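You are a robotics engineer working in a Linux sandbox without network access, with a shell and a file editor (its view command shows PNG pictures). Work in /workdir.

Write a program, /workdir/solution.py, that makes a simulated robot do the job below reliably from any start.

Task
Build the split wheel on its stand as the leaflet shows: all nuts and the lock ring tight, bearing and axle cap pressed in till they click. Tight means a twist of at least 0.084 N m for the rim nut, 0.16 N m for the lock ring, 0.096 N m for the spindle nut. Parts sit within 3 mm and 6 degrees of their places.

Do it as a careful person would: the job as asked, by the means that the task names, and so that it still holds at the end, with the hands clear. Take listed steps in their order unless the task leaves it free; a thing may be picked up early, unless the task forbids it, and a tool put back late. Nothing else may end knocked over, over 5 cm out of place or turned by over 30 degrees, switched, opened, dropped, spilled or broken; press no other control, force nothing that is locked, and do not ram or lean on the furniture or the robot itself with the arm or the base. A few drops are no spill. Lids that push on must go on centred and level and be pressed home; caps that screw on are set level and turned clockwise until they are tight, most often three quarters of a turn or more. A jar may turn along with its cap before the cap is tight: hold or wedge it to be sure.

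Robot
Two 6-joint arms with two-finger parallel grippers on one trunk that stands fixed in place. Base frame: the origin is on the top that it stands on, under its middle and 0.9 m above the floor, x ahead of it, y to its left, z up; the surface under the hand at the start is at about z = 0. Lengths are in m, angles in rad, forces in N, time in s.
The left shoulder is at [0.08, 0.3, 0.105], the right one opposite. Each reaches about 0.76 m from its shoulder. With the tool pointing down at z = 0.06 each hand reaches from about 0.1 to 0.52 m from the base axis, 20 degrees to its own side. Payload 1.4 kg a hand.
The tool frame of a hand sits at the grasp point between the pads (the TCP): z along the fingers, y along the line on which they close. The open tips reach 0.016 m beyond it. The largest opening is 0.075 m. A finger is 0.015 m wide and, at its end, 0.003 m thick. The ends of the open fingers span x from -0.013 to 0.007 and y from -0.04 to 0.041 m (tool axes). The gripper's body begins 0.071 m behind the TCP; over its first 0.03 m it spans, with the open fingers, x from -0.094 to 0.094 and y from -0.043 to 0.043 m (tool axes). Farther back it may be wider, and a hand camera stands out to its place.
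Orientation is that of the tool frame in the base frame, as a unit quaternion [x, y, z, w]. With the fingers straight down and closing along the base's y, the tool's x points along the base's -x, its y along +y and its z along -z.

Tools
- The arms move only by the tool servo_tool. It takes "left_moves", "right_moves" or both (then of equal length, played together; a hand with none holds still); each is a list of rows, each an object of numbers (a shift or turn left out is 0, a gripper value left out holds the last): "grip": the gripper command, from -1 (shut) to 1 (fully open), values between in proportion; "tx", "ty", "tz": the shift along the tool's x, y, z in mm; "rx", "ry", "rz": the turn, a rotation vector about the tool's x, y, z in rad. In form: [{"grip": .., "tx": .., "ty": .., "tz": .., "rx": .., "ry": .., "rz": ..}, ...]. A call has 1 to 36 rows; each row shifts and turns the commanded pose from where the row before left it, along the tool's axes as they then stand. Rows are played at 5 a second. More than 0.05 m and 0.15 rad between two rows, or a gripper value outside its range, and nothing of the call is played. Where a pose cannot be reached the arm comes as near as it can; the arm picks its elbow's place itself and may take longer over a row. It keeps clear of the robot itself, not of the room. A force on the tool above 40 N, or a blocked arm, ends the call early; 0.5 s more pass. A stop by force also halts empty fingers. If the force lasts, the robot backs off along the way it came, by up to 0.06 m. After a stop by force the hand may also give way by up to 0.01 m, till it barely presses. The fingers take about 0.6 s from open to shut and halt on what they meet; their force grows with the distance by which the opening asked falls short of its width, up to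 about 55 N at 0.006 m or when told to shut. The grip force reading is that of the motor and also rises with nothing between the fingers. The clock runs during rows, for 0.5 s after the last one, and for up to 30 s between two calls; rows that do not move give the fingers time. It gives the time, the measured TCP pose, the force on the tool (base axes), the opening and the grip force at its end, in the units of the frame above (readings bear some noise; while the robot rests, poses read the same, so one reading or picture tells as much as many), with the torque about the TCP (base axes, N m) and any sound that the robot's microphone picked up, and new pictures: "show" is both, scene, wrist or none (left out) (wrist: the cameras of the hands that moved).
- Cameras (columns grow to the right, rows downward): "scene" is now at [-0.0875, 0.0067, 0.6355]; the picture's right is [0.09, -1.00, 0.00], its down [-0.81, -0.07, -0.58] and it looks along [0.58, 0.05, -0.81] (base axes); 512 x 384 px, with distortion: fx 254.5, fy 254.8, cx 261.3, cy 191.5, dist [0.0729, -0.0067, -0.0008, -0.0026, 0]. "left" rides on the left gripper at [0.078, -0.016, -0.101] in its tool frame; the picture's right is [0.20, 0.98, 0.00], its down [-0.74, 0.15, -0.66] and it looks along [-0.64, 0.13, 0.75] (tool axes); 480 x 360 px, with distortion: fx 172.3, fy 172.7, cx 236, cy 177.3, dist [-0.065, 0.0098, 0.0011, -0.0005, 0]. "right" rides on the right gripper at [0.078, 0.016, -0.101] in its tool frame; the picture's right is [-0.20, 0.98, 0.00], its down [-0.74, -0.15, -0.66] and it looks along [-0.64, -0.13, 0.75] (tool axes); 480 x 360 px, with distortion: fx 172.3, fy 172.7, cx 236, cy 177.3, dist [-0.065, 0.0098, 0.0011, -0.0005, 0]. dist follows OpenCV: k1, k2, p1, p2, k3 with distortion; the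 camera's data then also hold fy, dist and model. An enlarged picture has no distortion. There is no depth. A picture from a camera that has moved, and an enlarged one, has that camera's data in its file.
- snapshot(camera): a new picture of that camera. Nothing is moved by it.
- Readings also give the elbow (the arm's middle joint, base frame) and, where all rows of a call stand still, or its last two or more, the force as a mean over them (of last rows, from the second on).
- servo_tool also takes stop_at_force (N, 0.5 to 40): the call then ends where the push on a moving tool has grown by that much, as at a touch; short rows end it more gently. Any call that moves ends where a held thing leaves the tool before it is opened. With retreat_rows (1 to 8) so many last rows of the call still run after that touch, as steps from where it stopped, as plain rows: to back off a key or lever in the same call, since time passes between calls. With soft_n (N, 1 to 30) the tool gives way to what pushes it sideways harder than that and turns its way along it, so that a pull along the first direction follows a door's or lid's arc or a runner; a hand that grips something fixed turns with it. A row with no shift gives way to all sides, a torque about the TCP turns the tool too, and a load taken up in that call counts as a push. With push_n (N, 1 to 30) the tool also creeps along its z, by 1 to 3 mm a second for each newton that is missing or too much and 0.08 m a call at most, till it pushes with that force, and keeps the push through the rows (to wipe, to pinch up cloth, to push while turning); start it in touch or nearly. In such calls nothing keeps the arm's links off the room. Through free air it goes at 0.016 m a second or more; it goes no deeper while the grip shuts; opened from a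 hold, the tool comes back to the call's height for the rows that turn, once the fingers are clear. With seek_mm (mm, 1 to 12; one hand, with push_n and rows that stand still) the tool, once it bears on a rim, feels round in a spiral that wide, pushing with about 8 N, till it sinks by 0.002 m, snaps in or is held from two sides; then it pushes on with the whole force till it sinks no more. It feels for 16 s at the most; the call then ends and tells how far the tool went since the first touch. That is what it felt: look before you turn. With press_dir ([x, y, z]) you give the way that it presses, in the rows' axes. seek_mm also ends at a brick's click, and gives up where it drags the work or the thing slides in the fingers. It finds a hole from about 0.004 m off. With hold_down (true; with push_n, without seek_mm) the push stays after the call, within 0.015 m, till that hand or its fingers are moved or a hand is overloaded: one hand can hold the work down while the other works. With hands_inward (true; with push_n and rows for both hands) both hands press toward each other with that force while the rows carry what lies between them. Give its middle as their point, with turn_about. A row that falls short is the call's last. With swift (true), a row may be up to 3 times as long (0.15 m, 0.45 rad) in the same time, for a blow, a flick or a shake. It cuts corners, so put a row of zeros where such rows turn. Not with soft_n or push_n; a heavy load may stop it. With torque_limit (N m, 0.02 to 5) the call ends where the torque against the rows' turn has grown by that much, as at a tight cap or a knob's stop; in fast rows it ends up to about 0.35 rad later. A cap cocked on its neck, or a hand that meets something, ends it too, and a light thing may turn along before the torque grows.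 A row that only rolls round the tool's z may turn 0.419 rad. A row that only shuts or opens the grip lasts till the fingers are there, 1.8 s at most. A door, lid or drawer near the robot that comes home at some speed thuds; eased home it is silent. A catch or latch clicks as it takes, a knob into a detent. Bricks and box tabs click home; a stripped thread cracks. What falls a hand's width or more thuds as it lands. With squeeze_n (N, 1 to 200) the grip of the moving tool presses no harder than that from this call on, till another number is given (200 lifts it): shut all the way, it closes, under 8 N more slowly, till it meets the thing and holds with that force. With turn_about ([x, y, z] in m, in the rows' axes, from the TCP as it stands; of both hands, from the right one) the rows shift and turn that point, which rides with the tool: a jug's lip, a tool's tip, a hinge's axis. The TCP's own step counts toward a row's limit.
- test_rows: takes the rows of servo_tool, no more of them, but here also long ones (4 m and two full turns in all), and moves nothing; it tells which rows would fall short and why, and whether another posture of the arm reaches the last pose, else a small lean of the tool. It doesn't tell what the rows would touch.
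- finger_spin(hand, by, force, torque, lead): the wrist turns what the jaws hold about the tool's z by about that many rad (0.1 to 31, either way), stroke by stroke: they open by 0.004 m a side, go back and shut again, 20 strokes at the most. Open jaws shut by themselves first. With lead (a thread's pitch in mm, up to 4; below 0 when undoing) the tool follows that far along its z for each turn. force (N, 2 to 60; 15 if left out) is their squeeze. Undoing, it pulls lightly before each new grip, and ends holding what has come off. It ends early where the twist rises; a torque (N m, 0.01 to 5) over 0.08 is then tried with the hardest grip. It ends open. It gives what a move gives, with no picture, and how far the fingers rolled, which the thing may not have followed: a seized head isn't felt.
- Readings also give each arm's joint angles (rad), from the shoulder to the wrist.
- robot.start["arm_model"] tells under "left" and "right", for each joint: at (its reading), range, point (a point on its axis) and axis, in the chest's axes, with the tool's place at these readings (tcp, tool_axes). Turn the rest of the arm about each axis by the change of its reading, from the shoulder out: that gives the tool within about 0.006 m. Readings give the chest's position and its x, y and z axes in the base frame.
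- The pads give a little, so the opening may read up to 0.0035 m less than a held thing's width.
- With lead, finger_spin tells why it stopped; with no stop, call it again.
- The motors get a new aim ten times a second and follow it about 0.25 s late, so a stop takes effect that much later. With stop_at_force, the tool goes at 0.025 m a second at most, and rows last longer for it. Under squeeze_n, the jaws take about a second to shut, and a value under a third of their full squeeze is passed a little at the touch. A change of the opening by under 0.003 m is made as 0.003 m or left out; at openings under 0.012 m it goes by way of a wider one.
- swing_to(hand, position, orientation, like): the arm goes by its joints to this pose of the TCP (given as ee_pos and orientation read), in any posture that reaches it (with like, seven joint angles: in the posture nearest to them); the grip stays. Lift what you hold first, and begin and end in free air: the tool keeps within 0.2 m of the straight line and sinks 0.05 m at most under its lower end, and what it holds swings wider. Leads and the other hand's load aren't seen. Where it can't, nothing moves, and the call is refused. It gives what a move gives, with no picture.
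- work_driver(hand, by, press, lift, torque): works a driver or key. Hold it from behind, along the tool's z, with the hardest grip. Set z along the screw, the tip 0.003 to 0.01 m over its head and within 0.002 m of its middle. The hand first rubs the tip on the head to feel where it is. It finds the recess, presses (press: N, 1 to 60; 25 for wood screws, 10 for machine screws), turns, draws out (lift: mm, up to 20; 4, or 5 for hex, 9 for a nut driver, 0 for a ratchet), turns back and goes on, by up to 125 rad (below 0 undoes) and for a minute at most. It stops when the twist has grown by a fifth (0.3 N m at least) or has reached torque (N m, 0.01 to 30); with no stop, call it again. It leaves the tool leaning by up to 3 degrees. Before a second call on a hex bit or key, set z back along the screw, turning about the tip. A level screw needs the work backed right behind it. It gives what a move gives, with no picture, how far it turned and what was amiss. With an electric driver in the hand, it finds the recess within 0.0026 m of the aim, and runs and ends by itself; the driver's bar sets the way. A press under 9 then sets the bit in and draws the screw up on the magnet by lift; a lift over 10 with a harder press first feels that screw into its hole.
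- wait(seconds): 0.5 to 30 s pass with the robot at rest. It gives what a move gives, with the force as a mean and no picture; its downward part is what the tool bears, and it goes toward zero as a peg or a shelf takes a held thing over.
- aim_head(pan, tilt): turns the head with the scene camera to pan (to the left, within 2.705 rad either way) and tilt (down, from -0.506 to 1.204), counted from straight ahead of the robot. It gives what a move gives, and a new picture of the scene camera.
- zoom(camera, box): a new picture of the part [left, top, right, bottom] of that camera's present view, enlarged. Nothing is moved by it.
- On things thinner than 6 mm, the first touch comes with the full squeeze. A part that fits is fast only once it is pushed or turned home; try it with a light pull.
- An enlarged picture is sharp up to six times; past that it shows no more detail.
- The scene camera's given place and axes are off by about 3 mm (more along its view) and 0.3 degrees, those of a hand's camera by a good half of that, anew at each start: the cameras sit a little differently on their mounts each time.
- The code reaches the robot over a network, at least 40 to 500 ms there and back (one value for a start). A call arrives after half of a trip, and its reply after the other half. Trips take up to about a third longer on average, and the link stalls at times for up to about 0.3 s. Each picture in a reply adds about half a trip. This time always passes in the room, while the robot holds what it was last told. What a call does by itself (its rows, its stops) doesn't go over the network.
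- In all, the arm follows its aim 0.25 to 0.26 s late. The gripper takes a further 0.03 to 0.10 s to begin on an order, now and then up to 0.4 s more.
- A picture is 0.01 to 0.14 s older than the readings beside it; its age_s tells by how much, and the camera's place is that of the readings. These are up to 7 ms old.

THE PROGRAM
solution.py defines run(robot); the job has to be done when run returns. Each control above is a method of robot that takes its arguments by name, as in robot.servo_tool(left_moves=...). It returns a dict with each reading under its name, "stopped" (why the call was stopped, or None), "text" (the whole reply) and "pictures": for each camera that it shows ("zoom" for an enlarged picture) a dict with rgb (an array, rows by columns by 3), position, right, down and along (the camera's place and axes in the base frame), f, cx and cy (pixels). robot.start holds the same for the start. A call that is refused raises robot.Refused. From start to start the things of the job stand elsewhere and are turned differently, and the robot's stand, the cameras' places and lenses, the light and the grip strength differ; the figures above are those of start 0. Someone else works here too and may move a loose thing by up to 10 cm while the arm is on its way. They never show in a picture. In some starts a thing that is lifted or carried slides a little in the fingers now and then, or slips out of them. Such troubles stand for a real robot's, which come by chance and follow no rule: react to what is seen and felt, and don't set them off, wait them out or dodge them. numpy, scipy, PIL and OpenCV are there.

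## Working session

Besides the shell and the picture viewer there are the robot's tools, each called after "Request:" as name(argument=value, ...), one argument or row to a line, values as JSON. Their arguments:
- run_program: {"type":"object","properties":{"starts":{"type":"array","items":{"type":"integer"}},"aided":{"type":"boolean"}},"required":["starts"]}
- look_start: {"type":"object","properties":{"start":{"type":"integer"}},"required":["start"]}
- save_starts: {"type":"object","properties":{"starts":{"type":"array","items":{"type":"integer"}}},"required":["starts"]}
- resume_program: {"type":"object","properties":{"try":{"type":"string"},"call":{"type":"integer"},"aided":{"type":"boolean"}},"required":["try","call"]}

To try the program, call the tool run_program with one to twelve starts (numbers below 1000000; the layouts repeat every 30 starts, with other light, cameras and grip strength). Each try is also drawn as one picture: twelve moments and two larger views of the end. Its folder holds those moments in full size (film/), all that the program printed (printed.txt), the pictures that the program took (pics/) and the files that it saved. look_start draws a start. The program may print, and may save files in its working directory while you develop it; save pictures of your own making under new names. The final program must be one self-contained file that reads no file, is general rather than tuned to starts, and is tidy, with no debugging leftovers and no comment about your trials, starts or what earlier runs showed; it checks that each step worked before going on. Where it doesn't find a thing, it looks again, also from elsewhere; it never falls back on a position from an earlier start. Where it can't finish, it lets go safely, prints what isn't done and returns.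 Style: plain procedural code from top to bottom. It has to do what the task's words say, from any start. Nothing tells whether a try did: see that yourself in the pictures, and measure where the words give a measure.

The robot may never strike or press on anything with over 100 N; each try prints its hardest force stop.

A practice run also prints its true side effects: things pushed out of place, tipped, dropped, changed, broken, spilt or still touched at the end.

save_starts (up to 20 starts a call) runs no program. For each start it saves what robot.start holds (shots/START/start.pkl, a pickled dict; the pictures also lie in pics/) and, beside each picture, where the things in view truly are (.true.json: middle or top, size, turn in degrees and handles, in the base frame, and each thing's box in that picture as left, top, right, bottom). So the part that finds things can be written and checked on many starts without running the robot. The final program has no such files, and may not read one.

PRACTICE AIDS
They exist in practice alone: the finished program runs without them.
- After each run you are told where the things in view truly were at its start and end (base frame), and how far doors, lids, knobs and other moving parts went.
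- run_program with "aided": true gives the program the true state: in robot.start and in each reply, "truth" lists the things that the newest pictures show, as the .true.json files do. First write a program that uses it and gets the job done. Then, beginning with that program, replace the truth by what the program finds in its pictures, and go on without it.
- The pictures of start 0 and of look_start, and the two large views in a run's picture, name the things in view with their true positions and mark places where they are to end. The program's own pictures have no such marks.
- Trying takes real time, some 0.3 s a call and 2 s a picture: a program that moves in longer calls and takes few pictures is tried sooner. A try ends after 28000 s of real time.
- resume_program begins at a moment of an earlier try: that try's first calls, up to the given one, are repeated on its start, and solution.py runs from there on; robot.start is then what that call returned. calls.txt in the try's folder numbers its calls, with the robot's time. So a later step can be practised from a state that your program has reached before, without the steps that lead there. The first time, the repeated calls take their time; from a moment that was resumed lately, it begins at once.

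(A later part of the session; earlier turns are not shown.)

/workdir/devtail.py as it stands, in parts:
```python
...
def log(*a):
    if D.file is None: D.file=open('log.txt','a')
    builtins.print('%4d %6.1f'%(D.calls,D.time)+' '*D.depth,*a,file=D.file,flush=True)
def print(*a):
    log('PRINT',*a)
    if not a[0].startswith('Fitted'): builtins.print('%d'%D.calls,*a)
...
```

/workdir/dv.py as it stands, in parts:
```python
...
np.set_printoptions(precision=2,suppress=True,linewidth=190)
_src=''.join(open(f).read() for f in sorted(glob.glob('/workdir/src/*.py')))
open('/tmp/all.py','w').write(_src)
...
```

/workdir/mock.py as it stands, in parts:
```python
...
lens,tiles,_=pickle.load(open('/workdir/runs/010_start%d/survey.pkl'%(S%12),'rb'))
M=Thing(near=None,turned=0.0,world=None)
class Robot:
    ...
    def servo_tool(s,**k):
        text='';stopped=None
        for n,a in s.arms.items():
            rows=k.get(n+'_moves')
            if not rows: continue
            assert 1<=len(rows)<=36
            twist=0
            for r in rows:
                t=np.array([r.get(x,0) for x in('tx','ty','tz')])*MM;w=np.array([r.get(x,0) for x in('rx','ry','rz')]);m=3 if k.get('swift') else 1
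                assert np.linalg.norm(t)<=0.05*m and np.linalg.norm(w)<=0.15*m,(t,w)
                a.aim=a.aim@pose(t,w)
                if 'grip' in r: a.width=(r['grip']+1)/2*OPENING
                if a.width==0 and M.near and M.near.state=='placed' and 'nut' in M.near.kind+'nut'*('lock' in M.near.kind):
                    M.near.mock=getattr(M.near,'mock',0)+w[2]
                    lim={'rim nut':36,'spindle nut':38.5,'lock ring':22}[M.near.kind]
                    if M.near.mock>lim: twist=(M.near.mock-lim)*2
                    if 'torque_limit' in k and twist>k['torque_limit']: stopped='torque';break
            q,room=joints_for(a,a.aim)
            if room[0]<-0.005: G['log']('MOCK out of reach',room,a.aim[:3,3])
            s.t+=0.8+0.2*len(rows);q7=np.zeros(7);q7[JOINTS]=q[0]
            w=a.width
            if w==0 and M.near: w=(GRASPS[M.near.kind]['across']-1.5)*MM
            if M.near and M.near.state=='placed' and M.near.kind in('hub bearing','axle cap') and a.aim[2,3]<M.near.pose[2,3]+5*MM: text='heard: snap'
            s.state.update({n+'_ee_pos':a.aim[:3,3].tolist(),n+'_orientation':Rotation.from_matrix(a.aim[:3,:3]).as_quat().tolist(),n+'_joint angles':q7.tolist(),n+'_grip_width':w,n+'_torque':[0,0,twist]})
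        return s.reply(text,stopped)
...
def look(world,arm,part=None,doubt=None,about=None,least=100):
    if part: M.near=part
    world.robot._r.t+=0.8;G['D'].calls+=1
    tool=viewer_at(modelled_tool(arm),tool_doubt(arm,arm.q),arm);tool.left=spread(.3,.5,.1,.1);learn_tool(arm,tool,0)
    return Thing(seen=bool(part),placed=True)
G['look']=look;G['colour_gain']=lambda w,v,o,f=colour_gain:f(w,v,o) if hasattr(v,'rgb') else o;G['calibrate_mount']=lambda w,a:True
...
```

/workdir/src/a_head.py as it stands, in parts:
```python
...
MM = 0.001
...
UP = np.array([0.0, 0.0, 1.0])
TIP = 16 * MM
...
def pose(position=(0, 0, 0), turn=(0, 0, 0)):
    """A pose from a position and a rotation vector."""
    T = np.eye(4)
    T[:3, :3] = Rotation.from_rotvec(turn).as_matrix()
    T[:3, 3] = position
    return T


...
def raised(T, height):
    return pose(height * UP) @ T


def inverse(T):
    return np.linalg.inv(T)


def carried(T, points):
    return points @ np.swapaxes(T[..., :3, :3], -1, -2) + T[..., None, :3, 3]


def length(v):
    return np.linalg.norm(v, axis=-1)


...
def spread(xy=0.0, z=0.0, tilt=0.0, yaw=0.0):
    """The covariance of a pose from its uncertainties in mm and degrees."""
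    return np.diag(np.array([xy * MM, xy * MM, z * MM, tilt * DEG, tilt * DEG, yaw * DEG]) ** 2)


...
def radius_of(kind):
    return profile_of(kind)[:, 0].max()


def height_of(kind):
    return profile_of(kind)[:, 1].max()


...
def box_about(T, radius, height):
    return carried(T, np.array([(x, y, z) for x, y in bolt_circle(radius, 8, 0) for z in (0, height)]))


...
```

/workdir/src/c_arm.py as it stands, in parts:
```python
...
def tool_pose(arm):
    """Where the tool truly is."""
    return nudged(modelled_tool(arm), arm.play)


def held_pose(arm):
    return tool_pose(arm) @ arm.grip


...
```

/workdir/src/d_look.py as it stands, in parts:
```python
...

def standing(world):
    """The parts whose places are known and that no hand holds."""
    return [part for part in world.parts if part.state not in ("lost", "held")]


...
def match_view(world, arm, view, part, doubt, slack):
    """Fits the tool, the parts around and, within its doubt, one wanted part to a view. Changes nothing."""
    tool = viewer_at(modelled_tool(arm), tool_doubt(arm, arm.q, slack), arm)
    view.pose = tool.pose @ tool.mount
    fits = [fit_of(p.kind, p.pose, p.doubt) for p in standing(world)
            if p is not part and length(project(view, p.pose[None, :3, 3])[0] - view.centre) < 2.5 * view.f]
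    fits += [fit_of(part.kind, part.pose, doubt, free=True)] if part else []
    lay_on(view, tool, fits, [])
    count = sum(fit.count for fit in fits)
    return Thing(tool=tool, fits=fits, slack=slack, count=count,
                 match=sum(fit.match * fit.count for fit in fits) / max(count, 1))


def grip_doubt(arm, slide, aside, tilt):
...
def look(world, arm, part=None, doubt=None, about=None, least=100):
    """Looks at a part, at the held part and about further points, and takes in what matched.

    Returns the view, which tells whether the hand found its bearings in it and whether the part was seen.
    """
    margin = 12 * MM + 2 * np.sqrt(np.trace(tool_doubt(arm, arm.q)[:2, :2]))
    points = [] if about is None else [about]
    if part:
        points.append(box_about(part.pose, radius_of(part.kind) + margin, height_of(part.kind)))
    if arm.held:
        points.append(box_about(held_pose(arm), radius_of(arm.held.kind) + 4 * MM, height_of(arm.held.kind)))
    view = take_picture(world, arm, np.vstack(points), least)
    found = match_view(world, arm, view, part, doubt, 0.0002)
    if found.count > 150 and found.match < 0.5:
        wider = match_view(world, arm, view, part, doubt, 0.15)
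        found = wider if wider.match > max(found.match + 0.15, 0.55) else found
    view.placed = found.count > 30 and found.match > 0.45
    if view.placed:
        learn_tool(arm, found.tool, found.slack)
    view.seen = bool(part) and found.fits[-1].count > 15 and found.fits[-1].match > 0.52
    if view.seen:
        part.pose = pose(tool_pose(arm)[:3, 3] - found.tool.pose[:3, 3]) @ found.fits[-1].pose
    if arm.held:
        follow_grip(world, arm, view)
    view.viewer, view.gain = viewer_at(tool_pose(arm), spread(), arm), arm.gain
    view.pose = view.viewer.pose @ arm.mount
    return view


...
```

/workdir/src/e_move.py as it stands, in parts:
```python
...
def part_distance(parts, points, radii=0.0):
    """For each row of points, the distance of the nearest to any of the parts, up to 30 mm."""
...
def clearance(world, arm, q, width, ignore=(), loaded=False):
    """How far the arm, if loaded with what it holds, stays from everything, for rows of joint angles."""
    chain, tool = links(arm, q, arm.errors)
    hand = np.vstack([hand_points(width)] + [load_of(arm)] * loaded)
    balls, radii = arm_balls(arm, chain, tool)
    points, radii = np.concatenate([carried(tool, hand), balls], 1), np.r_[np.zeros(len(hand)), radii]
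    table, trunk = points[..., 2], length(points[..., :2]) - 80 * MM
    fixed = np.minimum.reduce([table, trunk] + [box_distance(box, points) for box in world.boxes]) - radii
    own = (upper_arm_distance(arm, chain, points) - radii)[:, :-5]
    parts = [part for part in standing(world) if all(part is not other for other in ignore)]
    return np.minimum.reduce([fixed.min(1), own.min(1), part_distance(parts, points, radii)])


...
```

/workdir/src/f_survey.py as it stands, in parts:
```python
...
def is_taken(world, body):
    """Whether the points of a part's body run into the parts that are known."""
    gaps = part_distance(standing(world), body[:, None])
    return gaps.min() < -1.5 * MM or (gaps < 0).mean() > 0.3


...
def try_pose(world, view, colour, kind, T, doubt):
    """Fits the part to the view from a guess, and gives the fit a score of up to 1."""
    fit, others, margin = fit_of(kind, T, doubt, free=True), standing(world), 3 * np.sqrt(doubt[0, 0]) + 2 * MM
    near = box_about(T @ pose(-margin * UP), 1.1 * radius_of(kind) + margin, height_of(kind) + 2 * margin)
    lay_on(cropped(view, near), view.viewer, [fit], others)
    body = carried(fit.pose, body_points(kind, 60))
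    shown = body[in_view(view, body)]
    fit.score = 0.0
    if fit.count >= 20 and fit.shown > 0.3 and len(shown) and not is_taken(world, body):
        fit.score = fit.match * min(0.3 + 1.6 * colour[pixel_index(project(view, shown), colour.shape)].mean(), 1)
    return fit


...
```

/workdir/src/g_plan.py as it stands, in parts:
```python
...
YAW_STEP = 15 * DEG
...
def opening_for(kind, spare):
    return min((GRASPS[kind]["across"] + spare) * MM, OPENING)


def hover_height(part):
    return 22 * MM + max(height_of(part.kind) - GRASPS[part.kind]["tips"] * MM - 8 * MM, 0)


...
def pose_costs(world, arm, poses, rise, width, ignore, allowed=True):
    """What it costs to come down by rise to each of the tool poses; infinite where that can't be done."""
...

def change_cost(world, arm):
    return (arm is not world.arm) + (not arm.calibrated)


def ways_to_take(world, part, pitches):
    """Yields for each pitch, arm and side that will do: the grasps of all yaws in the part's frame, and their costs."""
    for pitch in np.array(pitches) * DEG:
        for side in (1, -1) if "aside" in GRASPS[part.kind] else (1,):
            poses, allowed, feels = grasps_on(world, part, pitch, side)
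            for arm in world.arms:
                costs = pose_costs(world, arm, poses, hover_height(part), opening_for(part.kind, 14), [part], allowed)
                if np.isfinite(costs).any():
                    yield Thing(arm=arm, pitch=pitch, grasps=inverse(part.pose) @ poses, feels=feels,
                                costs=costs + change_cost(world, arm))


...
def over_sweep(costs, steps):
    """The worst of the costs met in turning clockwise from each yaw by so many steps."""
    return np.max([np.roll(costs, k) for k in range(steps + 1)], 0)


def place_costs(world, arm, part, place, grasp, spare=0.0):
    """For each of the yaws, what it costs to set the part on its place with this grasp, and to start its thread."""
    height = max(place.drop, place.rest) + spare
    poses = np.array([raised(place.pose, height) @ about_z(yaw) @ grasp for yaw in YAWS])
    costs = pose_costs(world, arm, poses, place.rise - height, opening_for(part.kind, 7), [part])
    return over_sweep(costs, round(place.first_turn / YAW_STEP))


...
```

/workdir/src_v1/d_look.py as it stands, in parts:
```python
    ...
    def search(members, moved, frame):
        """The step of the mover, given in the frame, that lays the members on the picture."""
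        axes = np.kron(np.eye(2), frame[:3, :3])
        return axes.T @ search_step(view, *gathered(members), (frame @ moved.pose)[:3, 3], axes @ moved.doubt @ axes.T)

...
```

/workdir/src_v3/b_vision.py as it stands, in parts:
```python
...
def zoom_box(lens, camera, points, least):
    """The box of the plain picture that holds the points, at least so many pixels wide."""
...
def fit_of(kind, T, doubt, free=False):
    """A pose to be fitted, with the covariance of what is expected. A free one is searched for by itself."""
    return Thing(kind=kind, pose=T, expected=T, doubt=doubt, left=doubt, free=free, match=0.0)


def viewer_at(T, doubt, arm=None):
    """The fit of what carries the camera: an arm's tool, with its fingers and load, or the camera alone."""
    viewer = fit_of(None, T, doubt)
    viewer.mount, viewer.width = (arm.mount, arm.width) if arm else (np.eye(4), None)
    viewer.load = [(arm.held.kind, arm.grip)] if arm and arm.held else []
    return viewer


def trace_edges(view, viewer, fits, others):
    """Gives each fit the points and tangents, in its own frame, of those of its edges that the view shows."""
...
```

```bash
cd /workdir && cat > tw.py <<'E'
import sys,glob,re
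for d in sorted(glob.glob(f'runs/{sys.argv[1]}_start*'),key=lambda s:int(s.split('start')[1])):
    on=False;out=''
    for l in open(d+'/log.txt'):
        if 'SCREW_DOWN' in l: on=True;out=d[-7:]+' '+l.split()[0]+' '+l.split()[3][:4]+':'
        if not on: continue
        m=re.search(r"> [lr] (\d+) (\{.*?\})?.*?Tq \[(.*?)\] w ([\d.]+) gf ([\d.]+)",l)
        if m and m[2] and "'swift': True" not in m[2] or (m and 'stopped' in l): out+=' %s%s(%s)'%('S' if 'stopped' in l else 'L' if int(m[1])>8 else 't' if int(m[1])>3 else '',m[3].split()[2],m[4])
        if '=screw_down' in l or 'PRINT' in l: on=False;print(out,'|',re.sub(r'.*off \[\S+ \S+ (\S+).*?(TRUTH.*)?$',r'h \1 \2',l.strip())[:90])
E
python3 tw.py 013; awk '$1>=32 && $1<=60' runs/013_start1/log.txt | grep -vE "> [lr]" | cut -c1-200 | sed -n 1,60p
```

```text
_start0 183 rim: t0.06(12.1) L0.03(12.5) t0.01(12.1) L0.05(12.5) t0.02(12.1) L0.06(12.1) t0.04(12.1) S0.03(12.1) 0.13(12.1) 0.16(12.5) 0.29(12.5) | h 0.12 TRUTH [350.0 127.0 75.0] t0 y-113.0
_start1 180 rim: t0.01(12.0) L0.02(12.2) t-0.03(12.0) L0.03(12.2) t0.07(11.9) S-0.07(12.2) 0.18(12.0) 0.19(12.0) 0.19(12.0) 0.28(12.0) | h 0.37 TRUTH [350.0 127.0 75.0] t0 y-49.0
_start1 249 rim: t0.03(12.0) L0.03(12.3) t0.03(12.0) L0.00(12.2) t-0.01(12.0) L0.01(12.3) t0.02(12.0) S-0.04(12.5) 0.15(12.0) 0.20(12.3) 0.29(12.6) | h 0.28 TRUTH [278.0 57.0 75.0] t0 y-114.0
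_start1 352 rim: t0.01(12.0) L0.00(12.5) t0.04(11.9) L0.03(12.2) t-0.01(12.0) S-0.06(12.2) 0.13(12.0) 0.19(12.0) 0.39(12.0) | h -0.20 TRUTH [279.0 128.0 75.0] t0 y-122.0
_start2 196 rim: t0.04(12.0) L0.00(12.2) t0.02(12.0) L0.03(12.2) t0.01(12.0) S-0.04(12.2) 0.15(12.0) 0.19(12.3) 0.16(12.7) 0.17(13.1) 0.28(13.4) | h 0.31 TRUTH [350.0 127.0 75.0] t0 y-113.0
_start2 267 rim: t0.01(12.0) L0.04(12.1) t0.06(12.0) L-0.01(12.2) t0.01(12.0) S-0.05(12.2) 0.15(12.0) 0.18(12.0) 0.27(12.0) | h -0.31 TRUTH [278.0 57.0 75.0] t0 y-58.0
_start2 327 rim: t-0.05(12.0) L0.03(12.3) t0.00(12.0) L0.01(12.2) t0.03(12.0) S-0.01(12.1) 0.16(12.0) 0.21(12.0) 0.27(12.0) | h 0.13 TRUTH [279.0 128.0 75.0] t0 y-122.0
  32   57.4     =move left [233.8 386.0 49.5] yaw 30 -> None miss [0.18 -0.56 1.7 0.15 -0.07 0.12] lag [0.21 -0.60 1.7] 
  32   57.4 RESULT spindle nut [-79.3 292.0 -109.0 0.00 0.00 150.1] TRUTH 
  32   57.4 CHECKPOINT tyre
  32   57.4 =plan_carry tyre tyre -> plan left cost 1.3 pitch 0  1.1s
  32   57.4 TAKE tyre plan left cost 1.3 pitch 0
  32   57.4  CALL_UP left
  32   57.4   PARK right
  33   61.2  =travel left [305.5 370.5 76.0] yaw 15 0.0445 -> None miss [0.17 -0.89 -1.4 0.02 0.43 -0.26] lag [0.21 -0.95 -1.5] 
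  34   61.2  look m=0.44 n=440 dtool [0.08 0.86 0.10 -0.07 -0.11 0.10] | tyre m=0.26 n=321 d [-7.5 -10.2 -0.05 0.00 0.00 0.00] TRUTH [290.0 281.0 28.0] t0 y-90.0 m=0.75 n=412 dtool [27.6 11.7 0.75 0.3
  35   64.4  =move left [301.7 368.9 45.0] yaw 15 -> None miss [-0.53 -0.12 2.0 0.15 -0.66 0.08] lag [-0.61 -0.95 0.65] 
  35   64.4  HOME_IN left tyre 2 2.5 1.5
  36   64.4   look m=0.65 n=461 dtool [-0.70 0.23 -1.1 -0.24 0.21 0.23] | tyre m=0.94 n=277 d [-1.1 0.08 -0.01 0.00 0.00 0.00] TRUTH [290.0 281.0 28.0] t0 y-90.0  
  37   67.4   =move left [300.6 369.0 45.0] yaw 15 {'run_up': np.True_} -> None miss [0.90 -0.20 -1.1 -0.34 0.43 0.10] lag [0.24 -1.2 -0.46] 
  38   67.4   look m=0.66 n=468 dtool [-0.52 -0.21 -0.13 -0.01 0.08 0.02] | tyre m=0.96 n=279 d [-0.50 0.14 -0.00 0.00 0.00 0.00] TRUTH [290.0 281.0 28.0] t0 y-90.0  
  40   71.8  =move left [298.8 368.4 82.4] yaw 15 0.006 -> None miss [1.7 -3.7 5.8 -1.5 -0.64 0.04] lag [0.96 -4.7 6.2] 
  41   71.8  look m=0.17 n=210 dtool [-0.12 0.28 0.08 0.04 -0.01 -0.07] m=0.79 n=171 dtool [-24.1 -10.6 2.9 -0.92 1.7 -0.39] | held m=0.98 n=267 d [1.6 0.74 0.29 -0.06 -0.17 -0.00]  
  41   71.8 DELIVER left tyre
  41   71.8  =plan_goal left tyre -> [314.4 94.2 27.4] yaw -15  
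  42   77.0  =travel left [311.0 170.5 179.0] yaw -0 -> None miss [4.7 -2.2 -2.0 -0.65 -1.0 0.20] lag [-0.58 -5.1 6.1] 
  42   77.0  LINE_UP left tyre 0.1146 0.002
  43   77.0   look m=0.87 n=442 dtool [-1.9 -1.3 -2.7 0.17 -1.5 -0.96] | held m=0.96 n=265 d [-0.06 -0.06 -0.07 -0.06 0.04 0.00]  
  44   80.0   =move left [312.6 170.6 179.1] yaw -1 {'run_up': np.True_} -> None miss [-1.0 0.92 -0.98 -0.61 0.23 -0.12] lag [-1.6 -4.0 5.4] 
  45   80.0   look m=0.88 n=435 dtool [-0.91 -0.68 -0.30 0.03 -0.03 -0.16] | held m=0.96 n=265 d [-0.01 -0.02 0.04 -0.00 0.01 0.00]  
  45   80.0  =line_up  -> None off [0.21 -1.2 114.5 0.64 -0.25 -0.00] TRUTH [314.0 91.0 159.0] t1 y-103.0 
  45   80.0  LINE_UP left tyre 0.0355 0.0008
  46   80.0   look m=0.88 n=435 dtool [-0.07 -0.00 -0.03 0.01 -0.06 -0.03] | held m=0.97 n=265 d [-0.00 -0.00 -0.01 -0.01 0.01 0.00]  
  47   84.6   =move left [312.7 170.6 100.0] yaw -1 {'run_up': np.False_} -> None miss [0.21 -1.7 2.6 -0.00 0.35 0.03] lag [-0.03 -6.4 8.1] 
  48   84.6   look m=0.76 n=269 dtool [-0.78 0.89 -0.81 -0.08 -0.05 -0.06] | held m=0.96 n=238 d [-0.00 0.01 0.03 -0.02 -0.00 0.00]  
  49   87.7   =move left [312.8 170.6 100.0] yaw -1 {'run_up': np.True_} -> None miss [-0.40 0.83 -1.4 0.19 -0.05 0.22] lag [-0.64 -5.5 6.9] 
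  50   87.7   look m=0.78 n=267 dtool [-0.05 -0.33 -0.01 -0.04 0.01 -0.03] | held m=0.96 n=258 d [0.00 0.00 0.02 -0.01 -0.03 0.00]  
  51   90.8   =move left [313.1 170.6 100.0] yaw -2 {'run_up': np.True_} -> None miss [0.67 -2.0 1.9 0.14 -0.16 -0.00] lag [0.02 -7.5 9.0] 
  52   90.8   look m=0.77 n=273 dtool [-0.41 0.02 -0.36 0.07 -0.01 0.02] | held m=0.94 n=240 d [-0.04 -0.00 -0.02 0.00 0.05 0.00]  
  53   93.9   =move left [313.1 170.6 100.0] yaw -2 {'run_up': np.True_} -> None miss [0.34 2.6 -2.9 -0.20 0.18 -0.10] lag [0.11 -4.7 6.3] 
  54   93.9   look m=0.77 n=274 dtool [0.64 0.03 0.25 -0.04 -0.01 0.05] | held m=0.97 n=258 d [0.02 -0.02 0.00 0.00 -0.03 -0.00]  
  54   93.9  =line_up  -> None off [0.64 -2.4 38.4 0.16 -0.22 -0.00] TRUTH [314.0 90.0 84.0] t0 y-103.0 
  54   93.9  SINK_TO left tyre 0.025 0.0037
  55   96.2   =move left [312.9 170.6 89.5] yaw -1 0.005 -> None miss [-0.12 -0.66 0.82 0.34 -0.06 0.09] lag [0.23 -5.5 7.3] 
  56   96.2   look m=0.80 n=263 dtool [-0.02 0.06 -0.13 -0.04 -0.07 -0.08] | held m=0.94 n=192 d [-0.04 0.01 -0.05 0.00 0.07 -0.00]  
  56   96.2   sunk? True [0.16 -0.48 0.49 0.38 -0.06 -0.00]
  56   96.2  =sink_to  -> True off [-0.16 0.48 24.5 -0.38 0.06 0.00] TRUTH [314.0 93.0 70.0] t0 y-104.0 
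  56   96.2  SINK_TO left tyre 0.013 0.004
  57   98.3   =move left [313.1 170.6 77.6] yaw -2 0.005 -> None miss [0.12 -1.2 0.87 0.39 0.05 -0.00] lag [0.73 -6.2 7.3] 
  58   98.3   look m=0.84 n=264 dtool [0.06 -0.18 0.03 0.00 0.01 -0.02] | held m=0.96 n=183 d [0.02 0.00 0.01 0.02 -0.06 0.00]  
  58   98.3   sunk? True [0.03 -0.74 0.31 0.37 0.10 -0.00]
  58   98.3  =sink_to  -> True off [-0.03 0.74 12.7 -0.37 -0.10 0.00] TRUTH [314.0 93.0 59.0] t0 y-104.0 
  58   98.3  LET_GO left placed [314.4 94.2 27.4] yaw -17
  59  100.2   =move left [313.1 171.6 76.7] yaw -2 {'opening': 0.0375} -> None miss [-0.00 0.38 0.52 -0.00 0.12 0.00] lag [-0.00 0.39 0.50] 
  59  100.2   WITHDRAW left
  60  102.0    =move left [313.1 171.2 92.2] yaw -2 -> None miss [0.78 -0.37 2.3 -0.14 -0.44 0.00] lag [0.79 -0.33 2.4] 
```

```bash
cd /workdir && cat > ed.py <<'E'
def sub(path,old,new,count=1):
    s=open(path).read()
    assert s.count(old)>=1,(path,old)
    assert count!=1 or s.count(old)==1,(path,old,s.count(old))
    open(path,'w').write(s.replace(old,new))
A,B,C,D,E,F,G,H,I,J=['/workdir/src/'+n for n in 'a_head.py b_vision.py c_arm.py d_look.py e_move.py f_survey.py g_plan.py h_work.py i_fasten.py j_main.py'.split()]
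E
python3 - <<'E'
exec(open('ed.py').read())
sub(D,'''def standing(world):
    """The parts whose places are known and that no hand holds."""
    return [part for part in world.parts if part.state not in ("lost", "held")]
''','''def standing(world, ignore=()):
    """The parts whose places are known and that no hand holds."""
    return [part for part in world.parts if part.state not in ("lost", "held") and all(part is not p for p in ignore)]
''')
sub(D,'''    fits = [fit_of(p.kind, p.pose, p.doubt) for p in standing(world)
            if p is not part and length(''','''    fits = [fit_of(p.kind, p.pose, p.doubt) for p in standing(world, [part])
            if length(''')
sub(D,'''    return Thing(tool=tool, fits=fits, slack=slack, count=count,
                 match=sum(fit.match * fit.count for fit in fits) / max(count, 1))
''','''    return Thing(tool=tool, fits=fits, slack=slack, count=count,
                 match=sum(fit.match * fit.count for fit in fits) / max(count, 1),
                 sure=any(fit.count > 30 and fit.match > 0.75 and not fit.free for fit in fits))
''')
sub(D,'''    if found.count > 150 and found.match < 0.5:''','''    if found.count > 150 and found.match < 0.5 and not found.sure:''')
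sub(D,'''    view.placed = found.count > 30 and found.match > 0.45''','''    view.placed = found.sure or (found.count > 30 and found.match > 0.45)''')
sub(E,'''    parts = [part for part in standing(world) if all(part is not other for other in ignore)]
    return np.minimum.reduce([fixed.min(1), own.min(1), part_distance(parts, points, radii)])''','''    return np.minimum.reduce([fixed.min(1), own.min(1), part_distance(standing(world, ignore), points, radii)])''')
sub(G,'''def change_cost(''','''def view_costs(world, arm, poses, rise, width, ignore):
    """What it costs that things stand between the camera and the fingertips' goal, on the way down by rise."""
    spots, gaps = carried(poses, (TIP - 4 * MM) * UP[None]), []
    for height in (0, rise):
        eyes = carried(raised(poses, height), arm.mount[None, :3, 3])
        line = spots + np.linspace(0, 1, 30)[:, None] * (eyes - spots)
        between_fingers = length((line - spots)[..., :2]) < width / 2 + 5 * MM
        gaps.append(part_distance(standing(world, ignore), np.where(between_fingers[..., None], eyes, line)))
    return 10 * np.clip((5 * MM - np.min(gaps, 0)) / (6 * MM), 0, 1)


def change_cost(''')
sub(G,'''                costs = pose_costs(world, arm, poses, hover_height(part), opening_for(part.kind, 14), [part], allowed)
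                if np.isfinite(costs).any():
                    yield Thing(arm=arm, pitch=pitch, grasps=inverse(part.pose) @ poses, feels=feels,
                                costs=costs + change_cost(world, arm))''','''                descent = (world, arm, poses, hover_height(part), opening_for(part.kind, 14), [part])
                costs = pose_costs(*descent, allowed)
                if np.isfinite(costs).any():
                    yield Thing(arm=arm, pitch=pitch, grasps=inverse(part.pose) @ poses, feels=feels,
                                costs=costs + view_costs(*descent) + change_cost(world, arm))''')
sub(G,'''    costs = pose_costs(world, arm, poses, place.rise - height, opening_for(part.kind, 7), [part])
    return over_sweep(costs, round(place.first_turn / YAW_STEP))''','''    descent = (world, arm, poses, place.rise - height, opening_for(part.kind, 7), [part])
    return over_sweep(pose_costs(*descent) + view_costs(*descent), round(place.first_turn / YAW_STEP))''')
sub(F,'''    if fit.count >= 20 and fit.shown > 0.3 and len(shown) and not is_taken(world, body):''','''    twin = any(part.kind == kind and length((part.pose - fit.pose)[:3, 3]) < radius_of(kind) for part in others)
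    if fit.count >= 20 and fit.shown > 0.3 and len(shown) and not twin and not is_taken(world, body):''')
s=open('mock.py').read()
s=s.replace("""    return Thing(seen=bool(part),placed=True)""","""    cam=tool_pose(arm)@arm.mount;pts=[] if about is None else [about]
    if part: pts.append(box_about(part.pose,radius_of(part.kind)+.014,height_of(part.kind)))
    if arm.held: pts.append(box_about(held_pose(arm),radius_of(arm.held.kind)+.004,height_of(arm.held.kind)))
    b=zoom_box(arm.lens,cam,np.vstack(pts),least);k=480/(b[2]-b[0])
    v=Thing(pose=cam,f=arm.lens['f']*k,centre=(np.array([arm.lens['cx'],arm.lens['cy']])-b[:2])*k,rgb=np.zeros((360,480,0)))
    fits=[fit_of(p.kind,p.pose,p.doubt) for p in standing(world)];trace_edges(v,viewer_at(tool_pose(arm),spread(),arm),fits,[])
    mine=[f for f,p in zip(fits,standing(world)) if p is part]
    G['log']('look n=%d'%sum(f.count for f in fits),'part %s n=%d shown %.2f'%(part.kind,mine[0].count,mine[0].shown) if mine else '')
    return Thing(seen=bool(part),placed=True)""")
s=s.replace("a.aim[2,3]<M.near.pose[2,3]+5*MM","a.aim[2,3]<M.near.pose[2,3]+height_of(M.near.kind)+7*MM")
open('mock.py','w').write(s)
E
./mk.sh devtail.py;export OMP_NUM_THREADS=1 OPENBLAS_NUM_THREADS=1; (python3 mock.py 0 > /tmp/mock0.out 2>&1 &  python3 mock.py 5 > /tmp/mock5.out 2>&1; wait); cat /tmp/mock0.out /tmp/mock5.out; grep -E "MOCK|plan_(carry|goal)|shown" /tmp/mock0/log.txt | awk '/shown/{split($0,a,"n="); n=a[3]+0; if(n>70) next} {print}' | cut -c1-150
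```

```text
2214 solution.py
end 609 1218.3999999999946
sim time 1218.3999999999946 cpu 123.30714726448059
end 605 1212.9999999999948
sim time 1212.9999999999948 cpu 111.80248022079468
  31   44.6 =plan_carry tyre tyre -> plan left cost 1.6 pitch 10  2.1s
  38   54.4  =plan_goal left tyre -> [313.1 95.0 27.4] yaw -30  
  50   72.6 =plan_carry outer rim outer rim -> plan left cost 2.2 pitch 28  1.3s
  57   84.4  =plan_goal left outer rim -> [313.1 95.0 59.0] yaw 0  
  74  109.0 =plan_carry rim washer rim washer -> plan left cost 1.0 pitch 0  
  76  114.2  look n=125 part rim washer n=63 shown 0.97
  81  121.0  =plan_goal left rim washer -> [348.3 130.5 68.0] yaw -75  
  88  133.0 =plan_carry rim washer rim washer -> plan left cost 1.0 pitch 0  
  90  139.2  look n=190 part rim washer n=63 shown 0.97
  95  146.0  =plan_goal left rim washer -> [277.9 59.4 68.0] yaw -105  
 102  159.0 =plan_carry rim washer rim washer -> plan left cost 1.1 pitch 0  
 104  164.2  look n=184 part rim washer n=63 shown 0.97
 109  171.0  =plan_goal left rim washer -> [277.6 130.1 68.0] yaw 0  
 116  181.8 =plan_carry rim washer rim washer -> plan left cost 1.2 pitch 0  
 118  186.2  look n=183 part rim washer n=63 shown 0.97
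 123  193.0  =plan_goal left rim washer -> [348.7 59.8 68.0] yaw -105  
 130  206.2 =plan_carry rim nut rim nut -> plan left cost 5.0 pitch 0  
 137  217.0  =plan_goal left rim nut -> [348.3 130.5 70.0] yaw 105  
 187  338.4 =plan_carry rim nut rim nut -> plan left cost 4.6 pitch 35  
 194  349.6  =plan_goal left rim nut -> [277.9 59.4 70.0] yaw -15  
 257  480.2 =plan_carry rim nut rim nut -> plan left cost 2.9 pitch 10  1.1s
 264  491.2  =plan_goal left rim nut -> [277.6 130.1 70.0] yaw 120  
 312  608.8 =plan_carry rim nut rim nut -> plan right cost 6.0 pitch 35  
 326  637.4  =plan_goal right rim nut -> [348.7 59.8 70.0] yaw 75  
 375  758.6 =plan_carry disc spacer disc spacer -> plan left cost 2.3 pitch 0  
 382  768.8  =plan_goal left disc spacer -> [313.1 95.0 78.0] yaw 135  
 394  789.8 =plan_carry brake rotor brake rotor -> plan left cost 2.7 pitch 35  1.2s
 401  802.8  =plan_goal left brake rotor -> [313.1 95.0 86.0] yaw 30  
 413  820.8 =plan_carry lock ring lock ring -> plan left cost 1.7 pitch 10  1.5s
 420  831.8  =plan_goal left lock ring -> [313.1 95.0 95.0] yaw 60  
 461  927.2 =plan_carry spacer tube spacer tube -> plan left cost 2.1 pitch 16  1.8s
 468  939.8  =plan_goal left spacer tube -> [313.1 95.0 58.5] yaw 30  
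 477  955.4 look n=748 part spacer tube n=37 shown 0.30
 477  955.4 =plan_carry hub bearing hub bearing -> plan right cost 4.6 pitch 28  1.3s
 485  973.6  =plan_goal right hub bearing -> [313.1 95.0 97.0] yaw -30  
 505 1009.4 =plan_carry axle spacer axle spacer -> plan left cost 2.7 pitch 10  2.0s
 512 1020.4  =plan_goal left axle spacer -> [313.1 95.0 105.0] yaw 15  
 521 1034.2 look n=906 part axle spacer n=61 shown 0.48
 521 1034.2 =plan_carry wide washer wide washer -> plan left cost 2.5 pitch 16  1.0s
 528 1044.4  =plan_goal left wide washer -> [313.1 95.0 115.0] yaw 0  
 537 1057.4 =plan_carry spindle nut spindle nut -> plan left cost 2.5 pitch 10  1.1s
 544 1068.6  =plan_goal left spindle nut -> [313.1 95.0 118.0] yaw 165  
 594 1190.6 =plan_carry axle cap axle cap -> plan left cost 4.8 pitch 42  
 596 1195.4  look n=85 part axle cap n=53 shown 1.00
 601 1202.4  =plan_goal left axle cap -> [313.1 95.0 127.0] yaw 0  
```

```bash
cd /workdir; grep -B4 "left the tool" runs/01[013]_start*/log.txt | grep -vE "=swing" | sed 's#runs/##; s#/log.txt##' | cut -c1-210 | head -40; grep -c MOVED runs/01[13]_start*/log.txt | sed 's#runs/##; s#/log.txt##' | tr '\n' ' '
```

```text
010_start0-  24   30.3   > servo_tool l 5  F [0.80 -0.20 1.0] Tq [-0.01 0.02 -0.04] w 60.1 gf 0.1 z 48.2 q5,7 [0.84 0.23]  
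010_start0-  24   30.3 move [0.07 0.62 -10.7 -0.13 0.21 -0.06] miss [0.30 1.0 -0.60 -0.09 0.32 -0.07] lag [0.03 -0.27 1.3] 
010_start0-  25   30.3 look m=0.73 n=460 dtool [0.41 0.12 -0.18 0.02 0.08 0.06] wheel -0.1 | outer rim m=0.73 n=407 d [-0.03 -0.09 0.09 0.00 0.00 0.06] 0.2s
010_start0-  26   32.2   > servo_tool l 1 {'squeeze_n': 200} F [0.40 -0.90 0.70] Tq [0.12 0.02 -0.05] w 44.9 gf 55.0 z 48.2 q5,7 [0.83 0.23]  
010_start0:  27   34.8   > servo_tool l 8  F [0.10 -0.50 -0.20] Tq [0.01 0.02 0.03] w 0.0 gf 42.4 z 74.4 q5,7 [0.93 0.22] stopped in row 8 (left hand): the held thing left the tool; the commanded pose is now th
--
010_start5- 131  238.8   > servo_tool l 4  F [-1.2 0.20 0.20] Tq [0.02 -0.01 0.00] w 61.2 gf 0.1 z 30.1 q5,7 [1.2 0.03]  
010_start5- 131  238.8 move [-0.52 -0.70 -6.6 -0.21 0.08 -0.06] miss [0.65 0.18 0.93 0.37 -0.27 0.30] lag [0.83 -1.0 -0.88] 
010_start5- 132  238.8 look m=0.82 n=568 dtool [0.00 -0.21 0.03 0.02 0.00 0.00] wheel 0.1 | lock ring m=0.82 n=568 d [-0.03 0.10 0.07 0.00 0.00 0.01] 0.4s
010_start5- 133  241.2   > servo_tool l 1 {'squeeze_n': 30} F [-0.40 -0.60 0.10] Tq [0.02 0.01 -0.02] w 46.2 gf 28.4 z 30.0 q5,7 [1.2 0.03]  
010_start5: 134  243.4   > servo_tool l 7  F [-1.1 1.8 -0.60] Tq [-0.03 0.02 0.01] w 21.7 gf 0.0 z 49.8 q5,7 [1.3 0.02] stopped in row 6 (left hand): the held thing left the tool; the commanded pose is now the 
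--
011_start4- 147  335.4    > l 2 {'swift': False} F [-1.6 2.0 -0.30] Tq [0.01 -0.05 0.42] w 45.5 gf 27.1 z 114.7 q5,7 [1.3 -1.7]  
011_start4- 148  337.2    > l 2 {'swift': False} F [1.2 1.3 -0.30] Tq [0.15 0.10 0.13] w 42.6 gf 28.0 z 115.7 q5,7 [1.3 -1.8]  
011_start4: 149  339.4    > l 2 {'swift': False} F [-0.80 0.50 1.5] Tq [-0.04 -0.02 -0.05] w 7.5 gf 16.2 z 119.1 q5,7 [1.3 -1.9] stopped in row 2 (left hand): the held thing left the tool; the commanded pose is
--
011_start4- 151  343.1   look m=0.83 n=734 dtool [1.2 0.85 0.40 0.01 -0.05 0.03] | lock ring m=0.84 n=471 d [-0.04 0.11 0.12 -0.10 -0.06 -2.9] TRUTH [314.0 92.0 100.0] t0 y-36.0  
011_start4- 152  347.0    > l 9  F [-0.20 -1.6 -0.30] Tq [0.00 0.00 0.01] w 59.2 gf 0.0 z 116.6 q5,7 [1.4 1.4]  
011_start4- 152  347.0   =move left [312.5 85.2 115.7] yaw 48 {'run_up': np.True_} -> None miss [-0.45 -1.2 -0.98 0.02 0.02 -0.17] lag [5.4 1.3 0.56] 
011_start4- 153  347.0   look m=0.84 n=719 dtool [-0.70 -0.87 -0.09 0.01 -0.02 -0.01] | lock ring m=0.85 n=472 d [0.08 -0.01 0.01 -0.05 0.14 0.15] TRUTH [314.0 92.0 100.0] t0 y-36.0  
011_start4: 154  352.1   > l 27 {'swift': False, 'torque_limit': 0.3, 'squeeze_n': 200} F [1.7 -0.40 0.90] Tq [0.11 0.07 0.04] w 7.2 gf 58.2 z 122.8 q5,7 [1.5 0.32] stopped in row 13 (left hand): the held thing
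011_start0:1 011_start1:0 011_start10:1 011_start11:0 011_start2:0 011_start3:0 011_start4:0 011_start5:3 011_start6:0 011_start7:0 011_start8:0 011_start9:0 013_start0:1 013_start1:0 013_start2:0 013_start3:0 
```

```bash
cd /workdir && ls && wc -l src/*.py && cat mk.sh && cat devtail.py
```

```text
an.py
ba.py
dev.py
devtail.py
dv.py
ed.py
exp1.py
exp2.py
exp3.py
exp4.py
kin.py
mk.sh
mock.py
mont.py
pics
runs
shots
solution.py
src
src_v1
src_v2
src_v3
start0
trk.py
tw.py
   364 src/a_head.py
   247 src/b_vision.py
   150 src/c_arm.py
   127 src/d_look.py
   250 src/e_move.py
   250 src/f_survey.py
   213 src/g_plan.py
   229 src/h_work.py
   124 src/i_fasten.py
   139 src/j_main.py
  2093 total
#!/bin/bash
# usage: mk.sh [files...]  -> solution.py = src/*.py + files
cd /workdir && cat src/*.py "$@" > solution.py && python3 -m py_compile solution.py && rm -rf __pycache__ && wc -l solution.py


# ================================================================ dev only
import pickle, time, traceback, builtins
np.set_printoptions(precision=2, suppress=True, linewidth=250, formatter={'float':lambda v:'%.2f'%v if abs(v)<0.995 else '%.1f'%v})
STARTS={254.5:0,219.5:1,217.9:2,213.0:3,194.9:4,206.7:5,206.9:6,235.1:7,207.9:8,193.5:9,185.2:10,240.7:11,200.6:12,196.0:13,199.0:14,206.4:15,207.2:16,198.5:17,216.7:18,244.1:19}
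D=Thing(calls=0,time=0.0,file=None,truth=None,depth=0,pictures=[],world=None)
def mmdeg(x): return np.r_[x[:3]*1000,np.degrees(x[3:])]
def log(*a):
    if D.file is None: D.file=open('log.txt','a')
    builtins.print('%4d %6.1f'%(D.calls,D.time)+' '*D.depth,*a,file=D.file,flush=True)
def print(*a):
    log('PRINT',*a)
    if not a[0].startswith('Fitted'): builtins.print('%d'%D.calls,*a)
class Spy:
    def __init__(s,robot): s._r=robot; s.start=robot.start; s.Refused=robot.Refused
    def __getattr__(s,name):
        f=getattr(s._r,name)
        def call(**k):
            try: r=f(**k)
            except s.Refused as e: log('REFUSED',name,e);raise
            D.calls+=1;D.time=r.get('time',D.time)
            if name in('zoom','snapshot'):
                D.picture=list(r['pictures'].values())[0];D.pictures=D.pictures[-9:]+[D.picture];D.truth=r.get('truth');return r
            hand='right' if 'right_moves' in k else 'left';rows=k.get(hand+'_moves',[])
            extra=[l for l in r['text'].split('\n') if not l.startswith(('left_','right_','time','chest','head','left joints','right joints')) and l.strip()]
            log('>',hand[0] if rows else name,len(rows),{a:b for a,b in k.items() if not a.endswith('moves')} or '','F',np.array(r[hand+'_wrist_force']),'Tq',np.array(r[hand+'_torque']),'w %.1f'%(r[hand+'_grip_width']*1000),'gf',r[hand+'_gripper_force'],'z %.1f'%(1000*r[hand+'_ee_pos'][2]),'q5,7',np.array(r[hand+'_joint angles'])[[4,6]],r['stopped'] or '',' | '.join(extra)[:300])
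            return r
        return call
def frozen(world):
    r=world.robot;world.robot=None;lens=[a.lens for a in world.arms]
    for a in world.arms: a.lens=None
    b=pickle.dumps(world);world.robot=r
    for a,l in zip(world.arms,lens): a.lens=l
    return b
def short(x):
    if isinstance(x,Thing): return getattr(x,'kind',None) or getattr(x,'name',None) or ('plan %s cost %.1f'%(x.arm.name,x.cost)+' pitch %.0f'%(lean(x.grasp@pose(turn=(0,np.pi,0)))/DEG)+' feels'*bool(x.feels) if hasattr(x,'grasp') else 'strokes %s %s'%(x.arm.name,np.degrees([x.pitch,x.first,x.last])) if hasattr(x,'first') else '')
    if isinstance(x,np.ndarray): return '%s yaw %.0f'%(x[:3,3]*1000,heading(x)/DEG) if x.shape==(4,4) else str(mmdeg(x)) if x.shape==(6,) else str(x*1000) if x.shape==(3,) else ''
    if isinstance(x,tuple): return ' '.join(map(short,x))
    if isinstance(x,float): return '%.4g'%x
    return '' if callable(x) or isinstance(x,list) else str(x)
def traced(name,after=None,enter=True):
    f=globals()[name]
    def g(*a,**k):
        text=' '.join(filter(None,map(short,a)))+(' %s'%k if k else '');t=time.process_time()
        if enter: log(name.upper(),text)
        D.depth+=1
        try: r=f(*a,**k)
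        finally: D.depth-=1
        t=time.process_time()-t
        if after or not enter: log('='+name,'' if enter else text,'->',short(r),after(*a) if after else '','%.1fs'%t if t>1 and not enter else '')
        return r
    globals()[name]=g
def truth_of(kind,near=None):
    T=D.truth
    if not T: return ''
    things=T['things'] if isinstance(T,dict) and 'things' in T else T
    found=[t for t in things if kind in t['name']]
    if near is not None: found=sorted(found,key=lambda t:length(np.array(t['centre'])-near[:3,3]))[:1]
    return 'TRUTH '+' '.join('%s t%s y%s'%(np.array(t['centre'])*1000,t.get('tilt'),t.get('yaw')) for t in found)
def lagging(world,arm,target,*a): return 'miss %s lag %s'%(mmdeg(difference(target,tool_pose(arm))),mmdeg(difference(arm.aim,arm.reading))[:3])
def held_off(world,arm,place,*a): return 'off %s %s'%(mmdeg(difference(held_pose(arm),held_target(arm,place,0))),truth_of(place.kind,held_pose(arm)))
def part_off(world,part,place): return 'off %s %s'%(mmdeg(difference(part.pose,place.pose)),truth_of(part.kind,part.pose))
for n in('move','travel'): traced(n,lagging,False)
for n in('line_up','sink_to'): traced(n,held_off)
for n in('screw_down','press_home'): traced(n,part_off)
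for n in('take','let_go','set_down','deliver','feel_round','tighten','turn_stroke','back_off','shift','locate','call_up','park','look_from_afar','home_in','withdraw'): traced(n)
for n in('plan_carry','plan_lift','plan_goal','plan_rest','plan_strokes','plan_press','calibrate_mount','find_board'): traced(n,None,False)
traced('swing',lambda w,arm,*a:'yaw %.1f lag %s'%(heading(tool_pose(arm))/DEG,mmdeg(difference(arm.aim,arm.reading))),False)
_match_view,_follow_grip,_look,_find_part,_scene_view=match_view,follow_grip,look,find_part,scene_view
def match_view(world,arm,view,part,doubt,slack):
    f=_match_view(world,arm,view,part,doubt,slack);D.fits=list(f.fits)
    D.note+=' m=%.2f n=%d dtool %s'%(f.match,f.count,mmdeg(difference(f.tool.pose,tool_pose(arm))))
    if part: g=f.fits[-1];D.note+=' | %s m=%.2f n=%d d %s %s'%(g.kind,g.match,g.count,mmdeg(difference(g.pose,part.pose)),truth_of(g.kind,g.pose))
    D.drawn=[(project(view,carried(g.pose,g.points)),(255,0,255)) for g in f.fits];return f
def follow_grip(world,arm,view):
    before=held_pose(arm);g=_follow_grip(world,arm,view)
    D.note+=' | held m=%.2f n=%d d %s%s'%(g.match,g.count,mmdeg(difference(g.pose,before)),' MOVED'*g.moved)
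    D.drawn.append((project(view,carried(g.pose,g.points)),(0,255,0)));return g
def save_picture(view,name,text):
    im=view.rgb.clip(0,255).astype(np.uint8)
    for uv,c in D.drawn:
        uv=np.rint(uv).astype(int).clip(0,np.array(im.shape[1::-1])-1);im[uv[:,1],uv[:,0]]=c
    cv2.putText(im,text,(3,14),0,0.45,(255,255,0),1);cv2.imwrite(name,im[...,::-1],[1,90])
def look(world,arm,part=None,doubt=None,about=None,least=100):
    state=frozen(world);D.note='';view=_look(world,arm,part,doubt,about,least)
    pickle.dump((state,arm.name,D.picture,[k for k,p in enumerate(world.parts) if p is part],doubt),open('v%04d.pkl'%D.calls,'wb'))
    log('look'+D.note,'' if view.placed else 'UNPLACED','UNSEEN' if part and not view.seen else '');save_picture(view,'v%04d.jpg'%D.calls,str(D.calls));return view
def scene_view(world,pan):
    view=_scene_view(world,pan);pickle.dump((frozen(world),D.pictures),open('s%04d.pkl'%D.calls,'wb'));D.drawn=[];save_picture(view,'s%04d.jpg'%D.calls,'');return view
def find_part(world,view,part,nests=()):
    t=time.process_time();ok=_find_part(world,view,part,nests)
    log('find',part.kind,ok and '%s lean %.0f %s'%(short(part.pose),lean(part.pose)/DEG,truth_of(part.kind,part.pose)),'%.1fs'%(time.process_time()-t));return ok
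_play,_press=play,press_home
def press_home(world,part,place):
    D.pressing=place
    try: _press(world,part,place)
    finally: D.pressing=None
def play(world,arm,aims,opening=None,**k):
    r=_play(world,arm,aims,opening,**k)
    if getattr(D,'pressing',None): log('  tip',(carried(tool_pose(arm),TIP*UP[None])[0]-D.pressing.pose[:3,3])*1000,'lean %.1f'%(180-lean(tool_pose(arm))/DEG),'lag',mmdeg(difference(arm.aim,arm.reading)),'q',np.degrees(arm.q))
    return r
_has_sunk=has_sunk
def has_sunk(arm,miss,slack):
    r=_has_sunk(arm,miss,slack);log('sunk?',r,mmdeg(miss));return r
_correct_height=correct_height
def correct_height(arm,height):
    log('correct_height %.1f'%((height-held_pose(arm)[2,3])*1000));_correct_height(arm,height)
_persist=persist
def persist(world,step,part,place):
    log('CHECKPOINT',part.kind);open('cp%04d.pkl'%D.calls,'wb').write(frozen(world));D.world=world
    _persist(world,step,part,place)
    log('RESULT',part.kind,mmdeg(difference(part.pose,place.pose)),truth_of(part.kind,part.pose))
_run=run
def run(robot):
    D.start=STARTS.get(round(robot.start['pictures']['scene']['f'],1),-1)
    if 'prepare' in globals(): prepare(D.start)
    try: _run(Spy(robot))
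    except Exception:
        log('CRASH',traceback.format_exc());builtins.print(traceback.format_exc()[-400:])
    builtins.print('end',D.calls,D.time)
```

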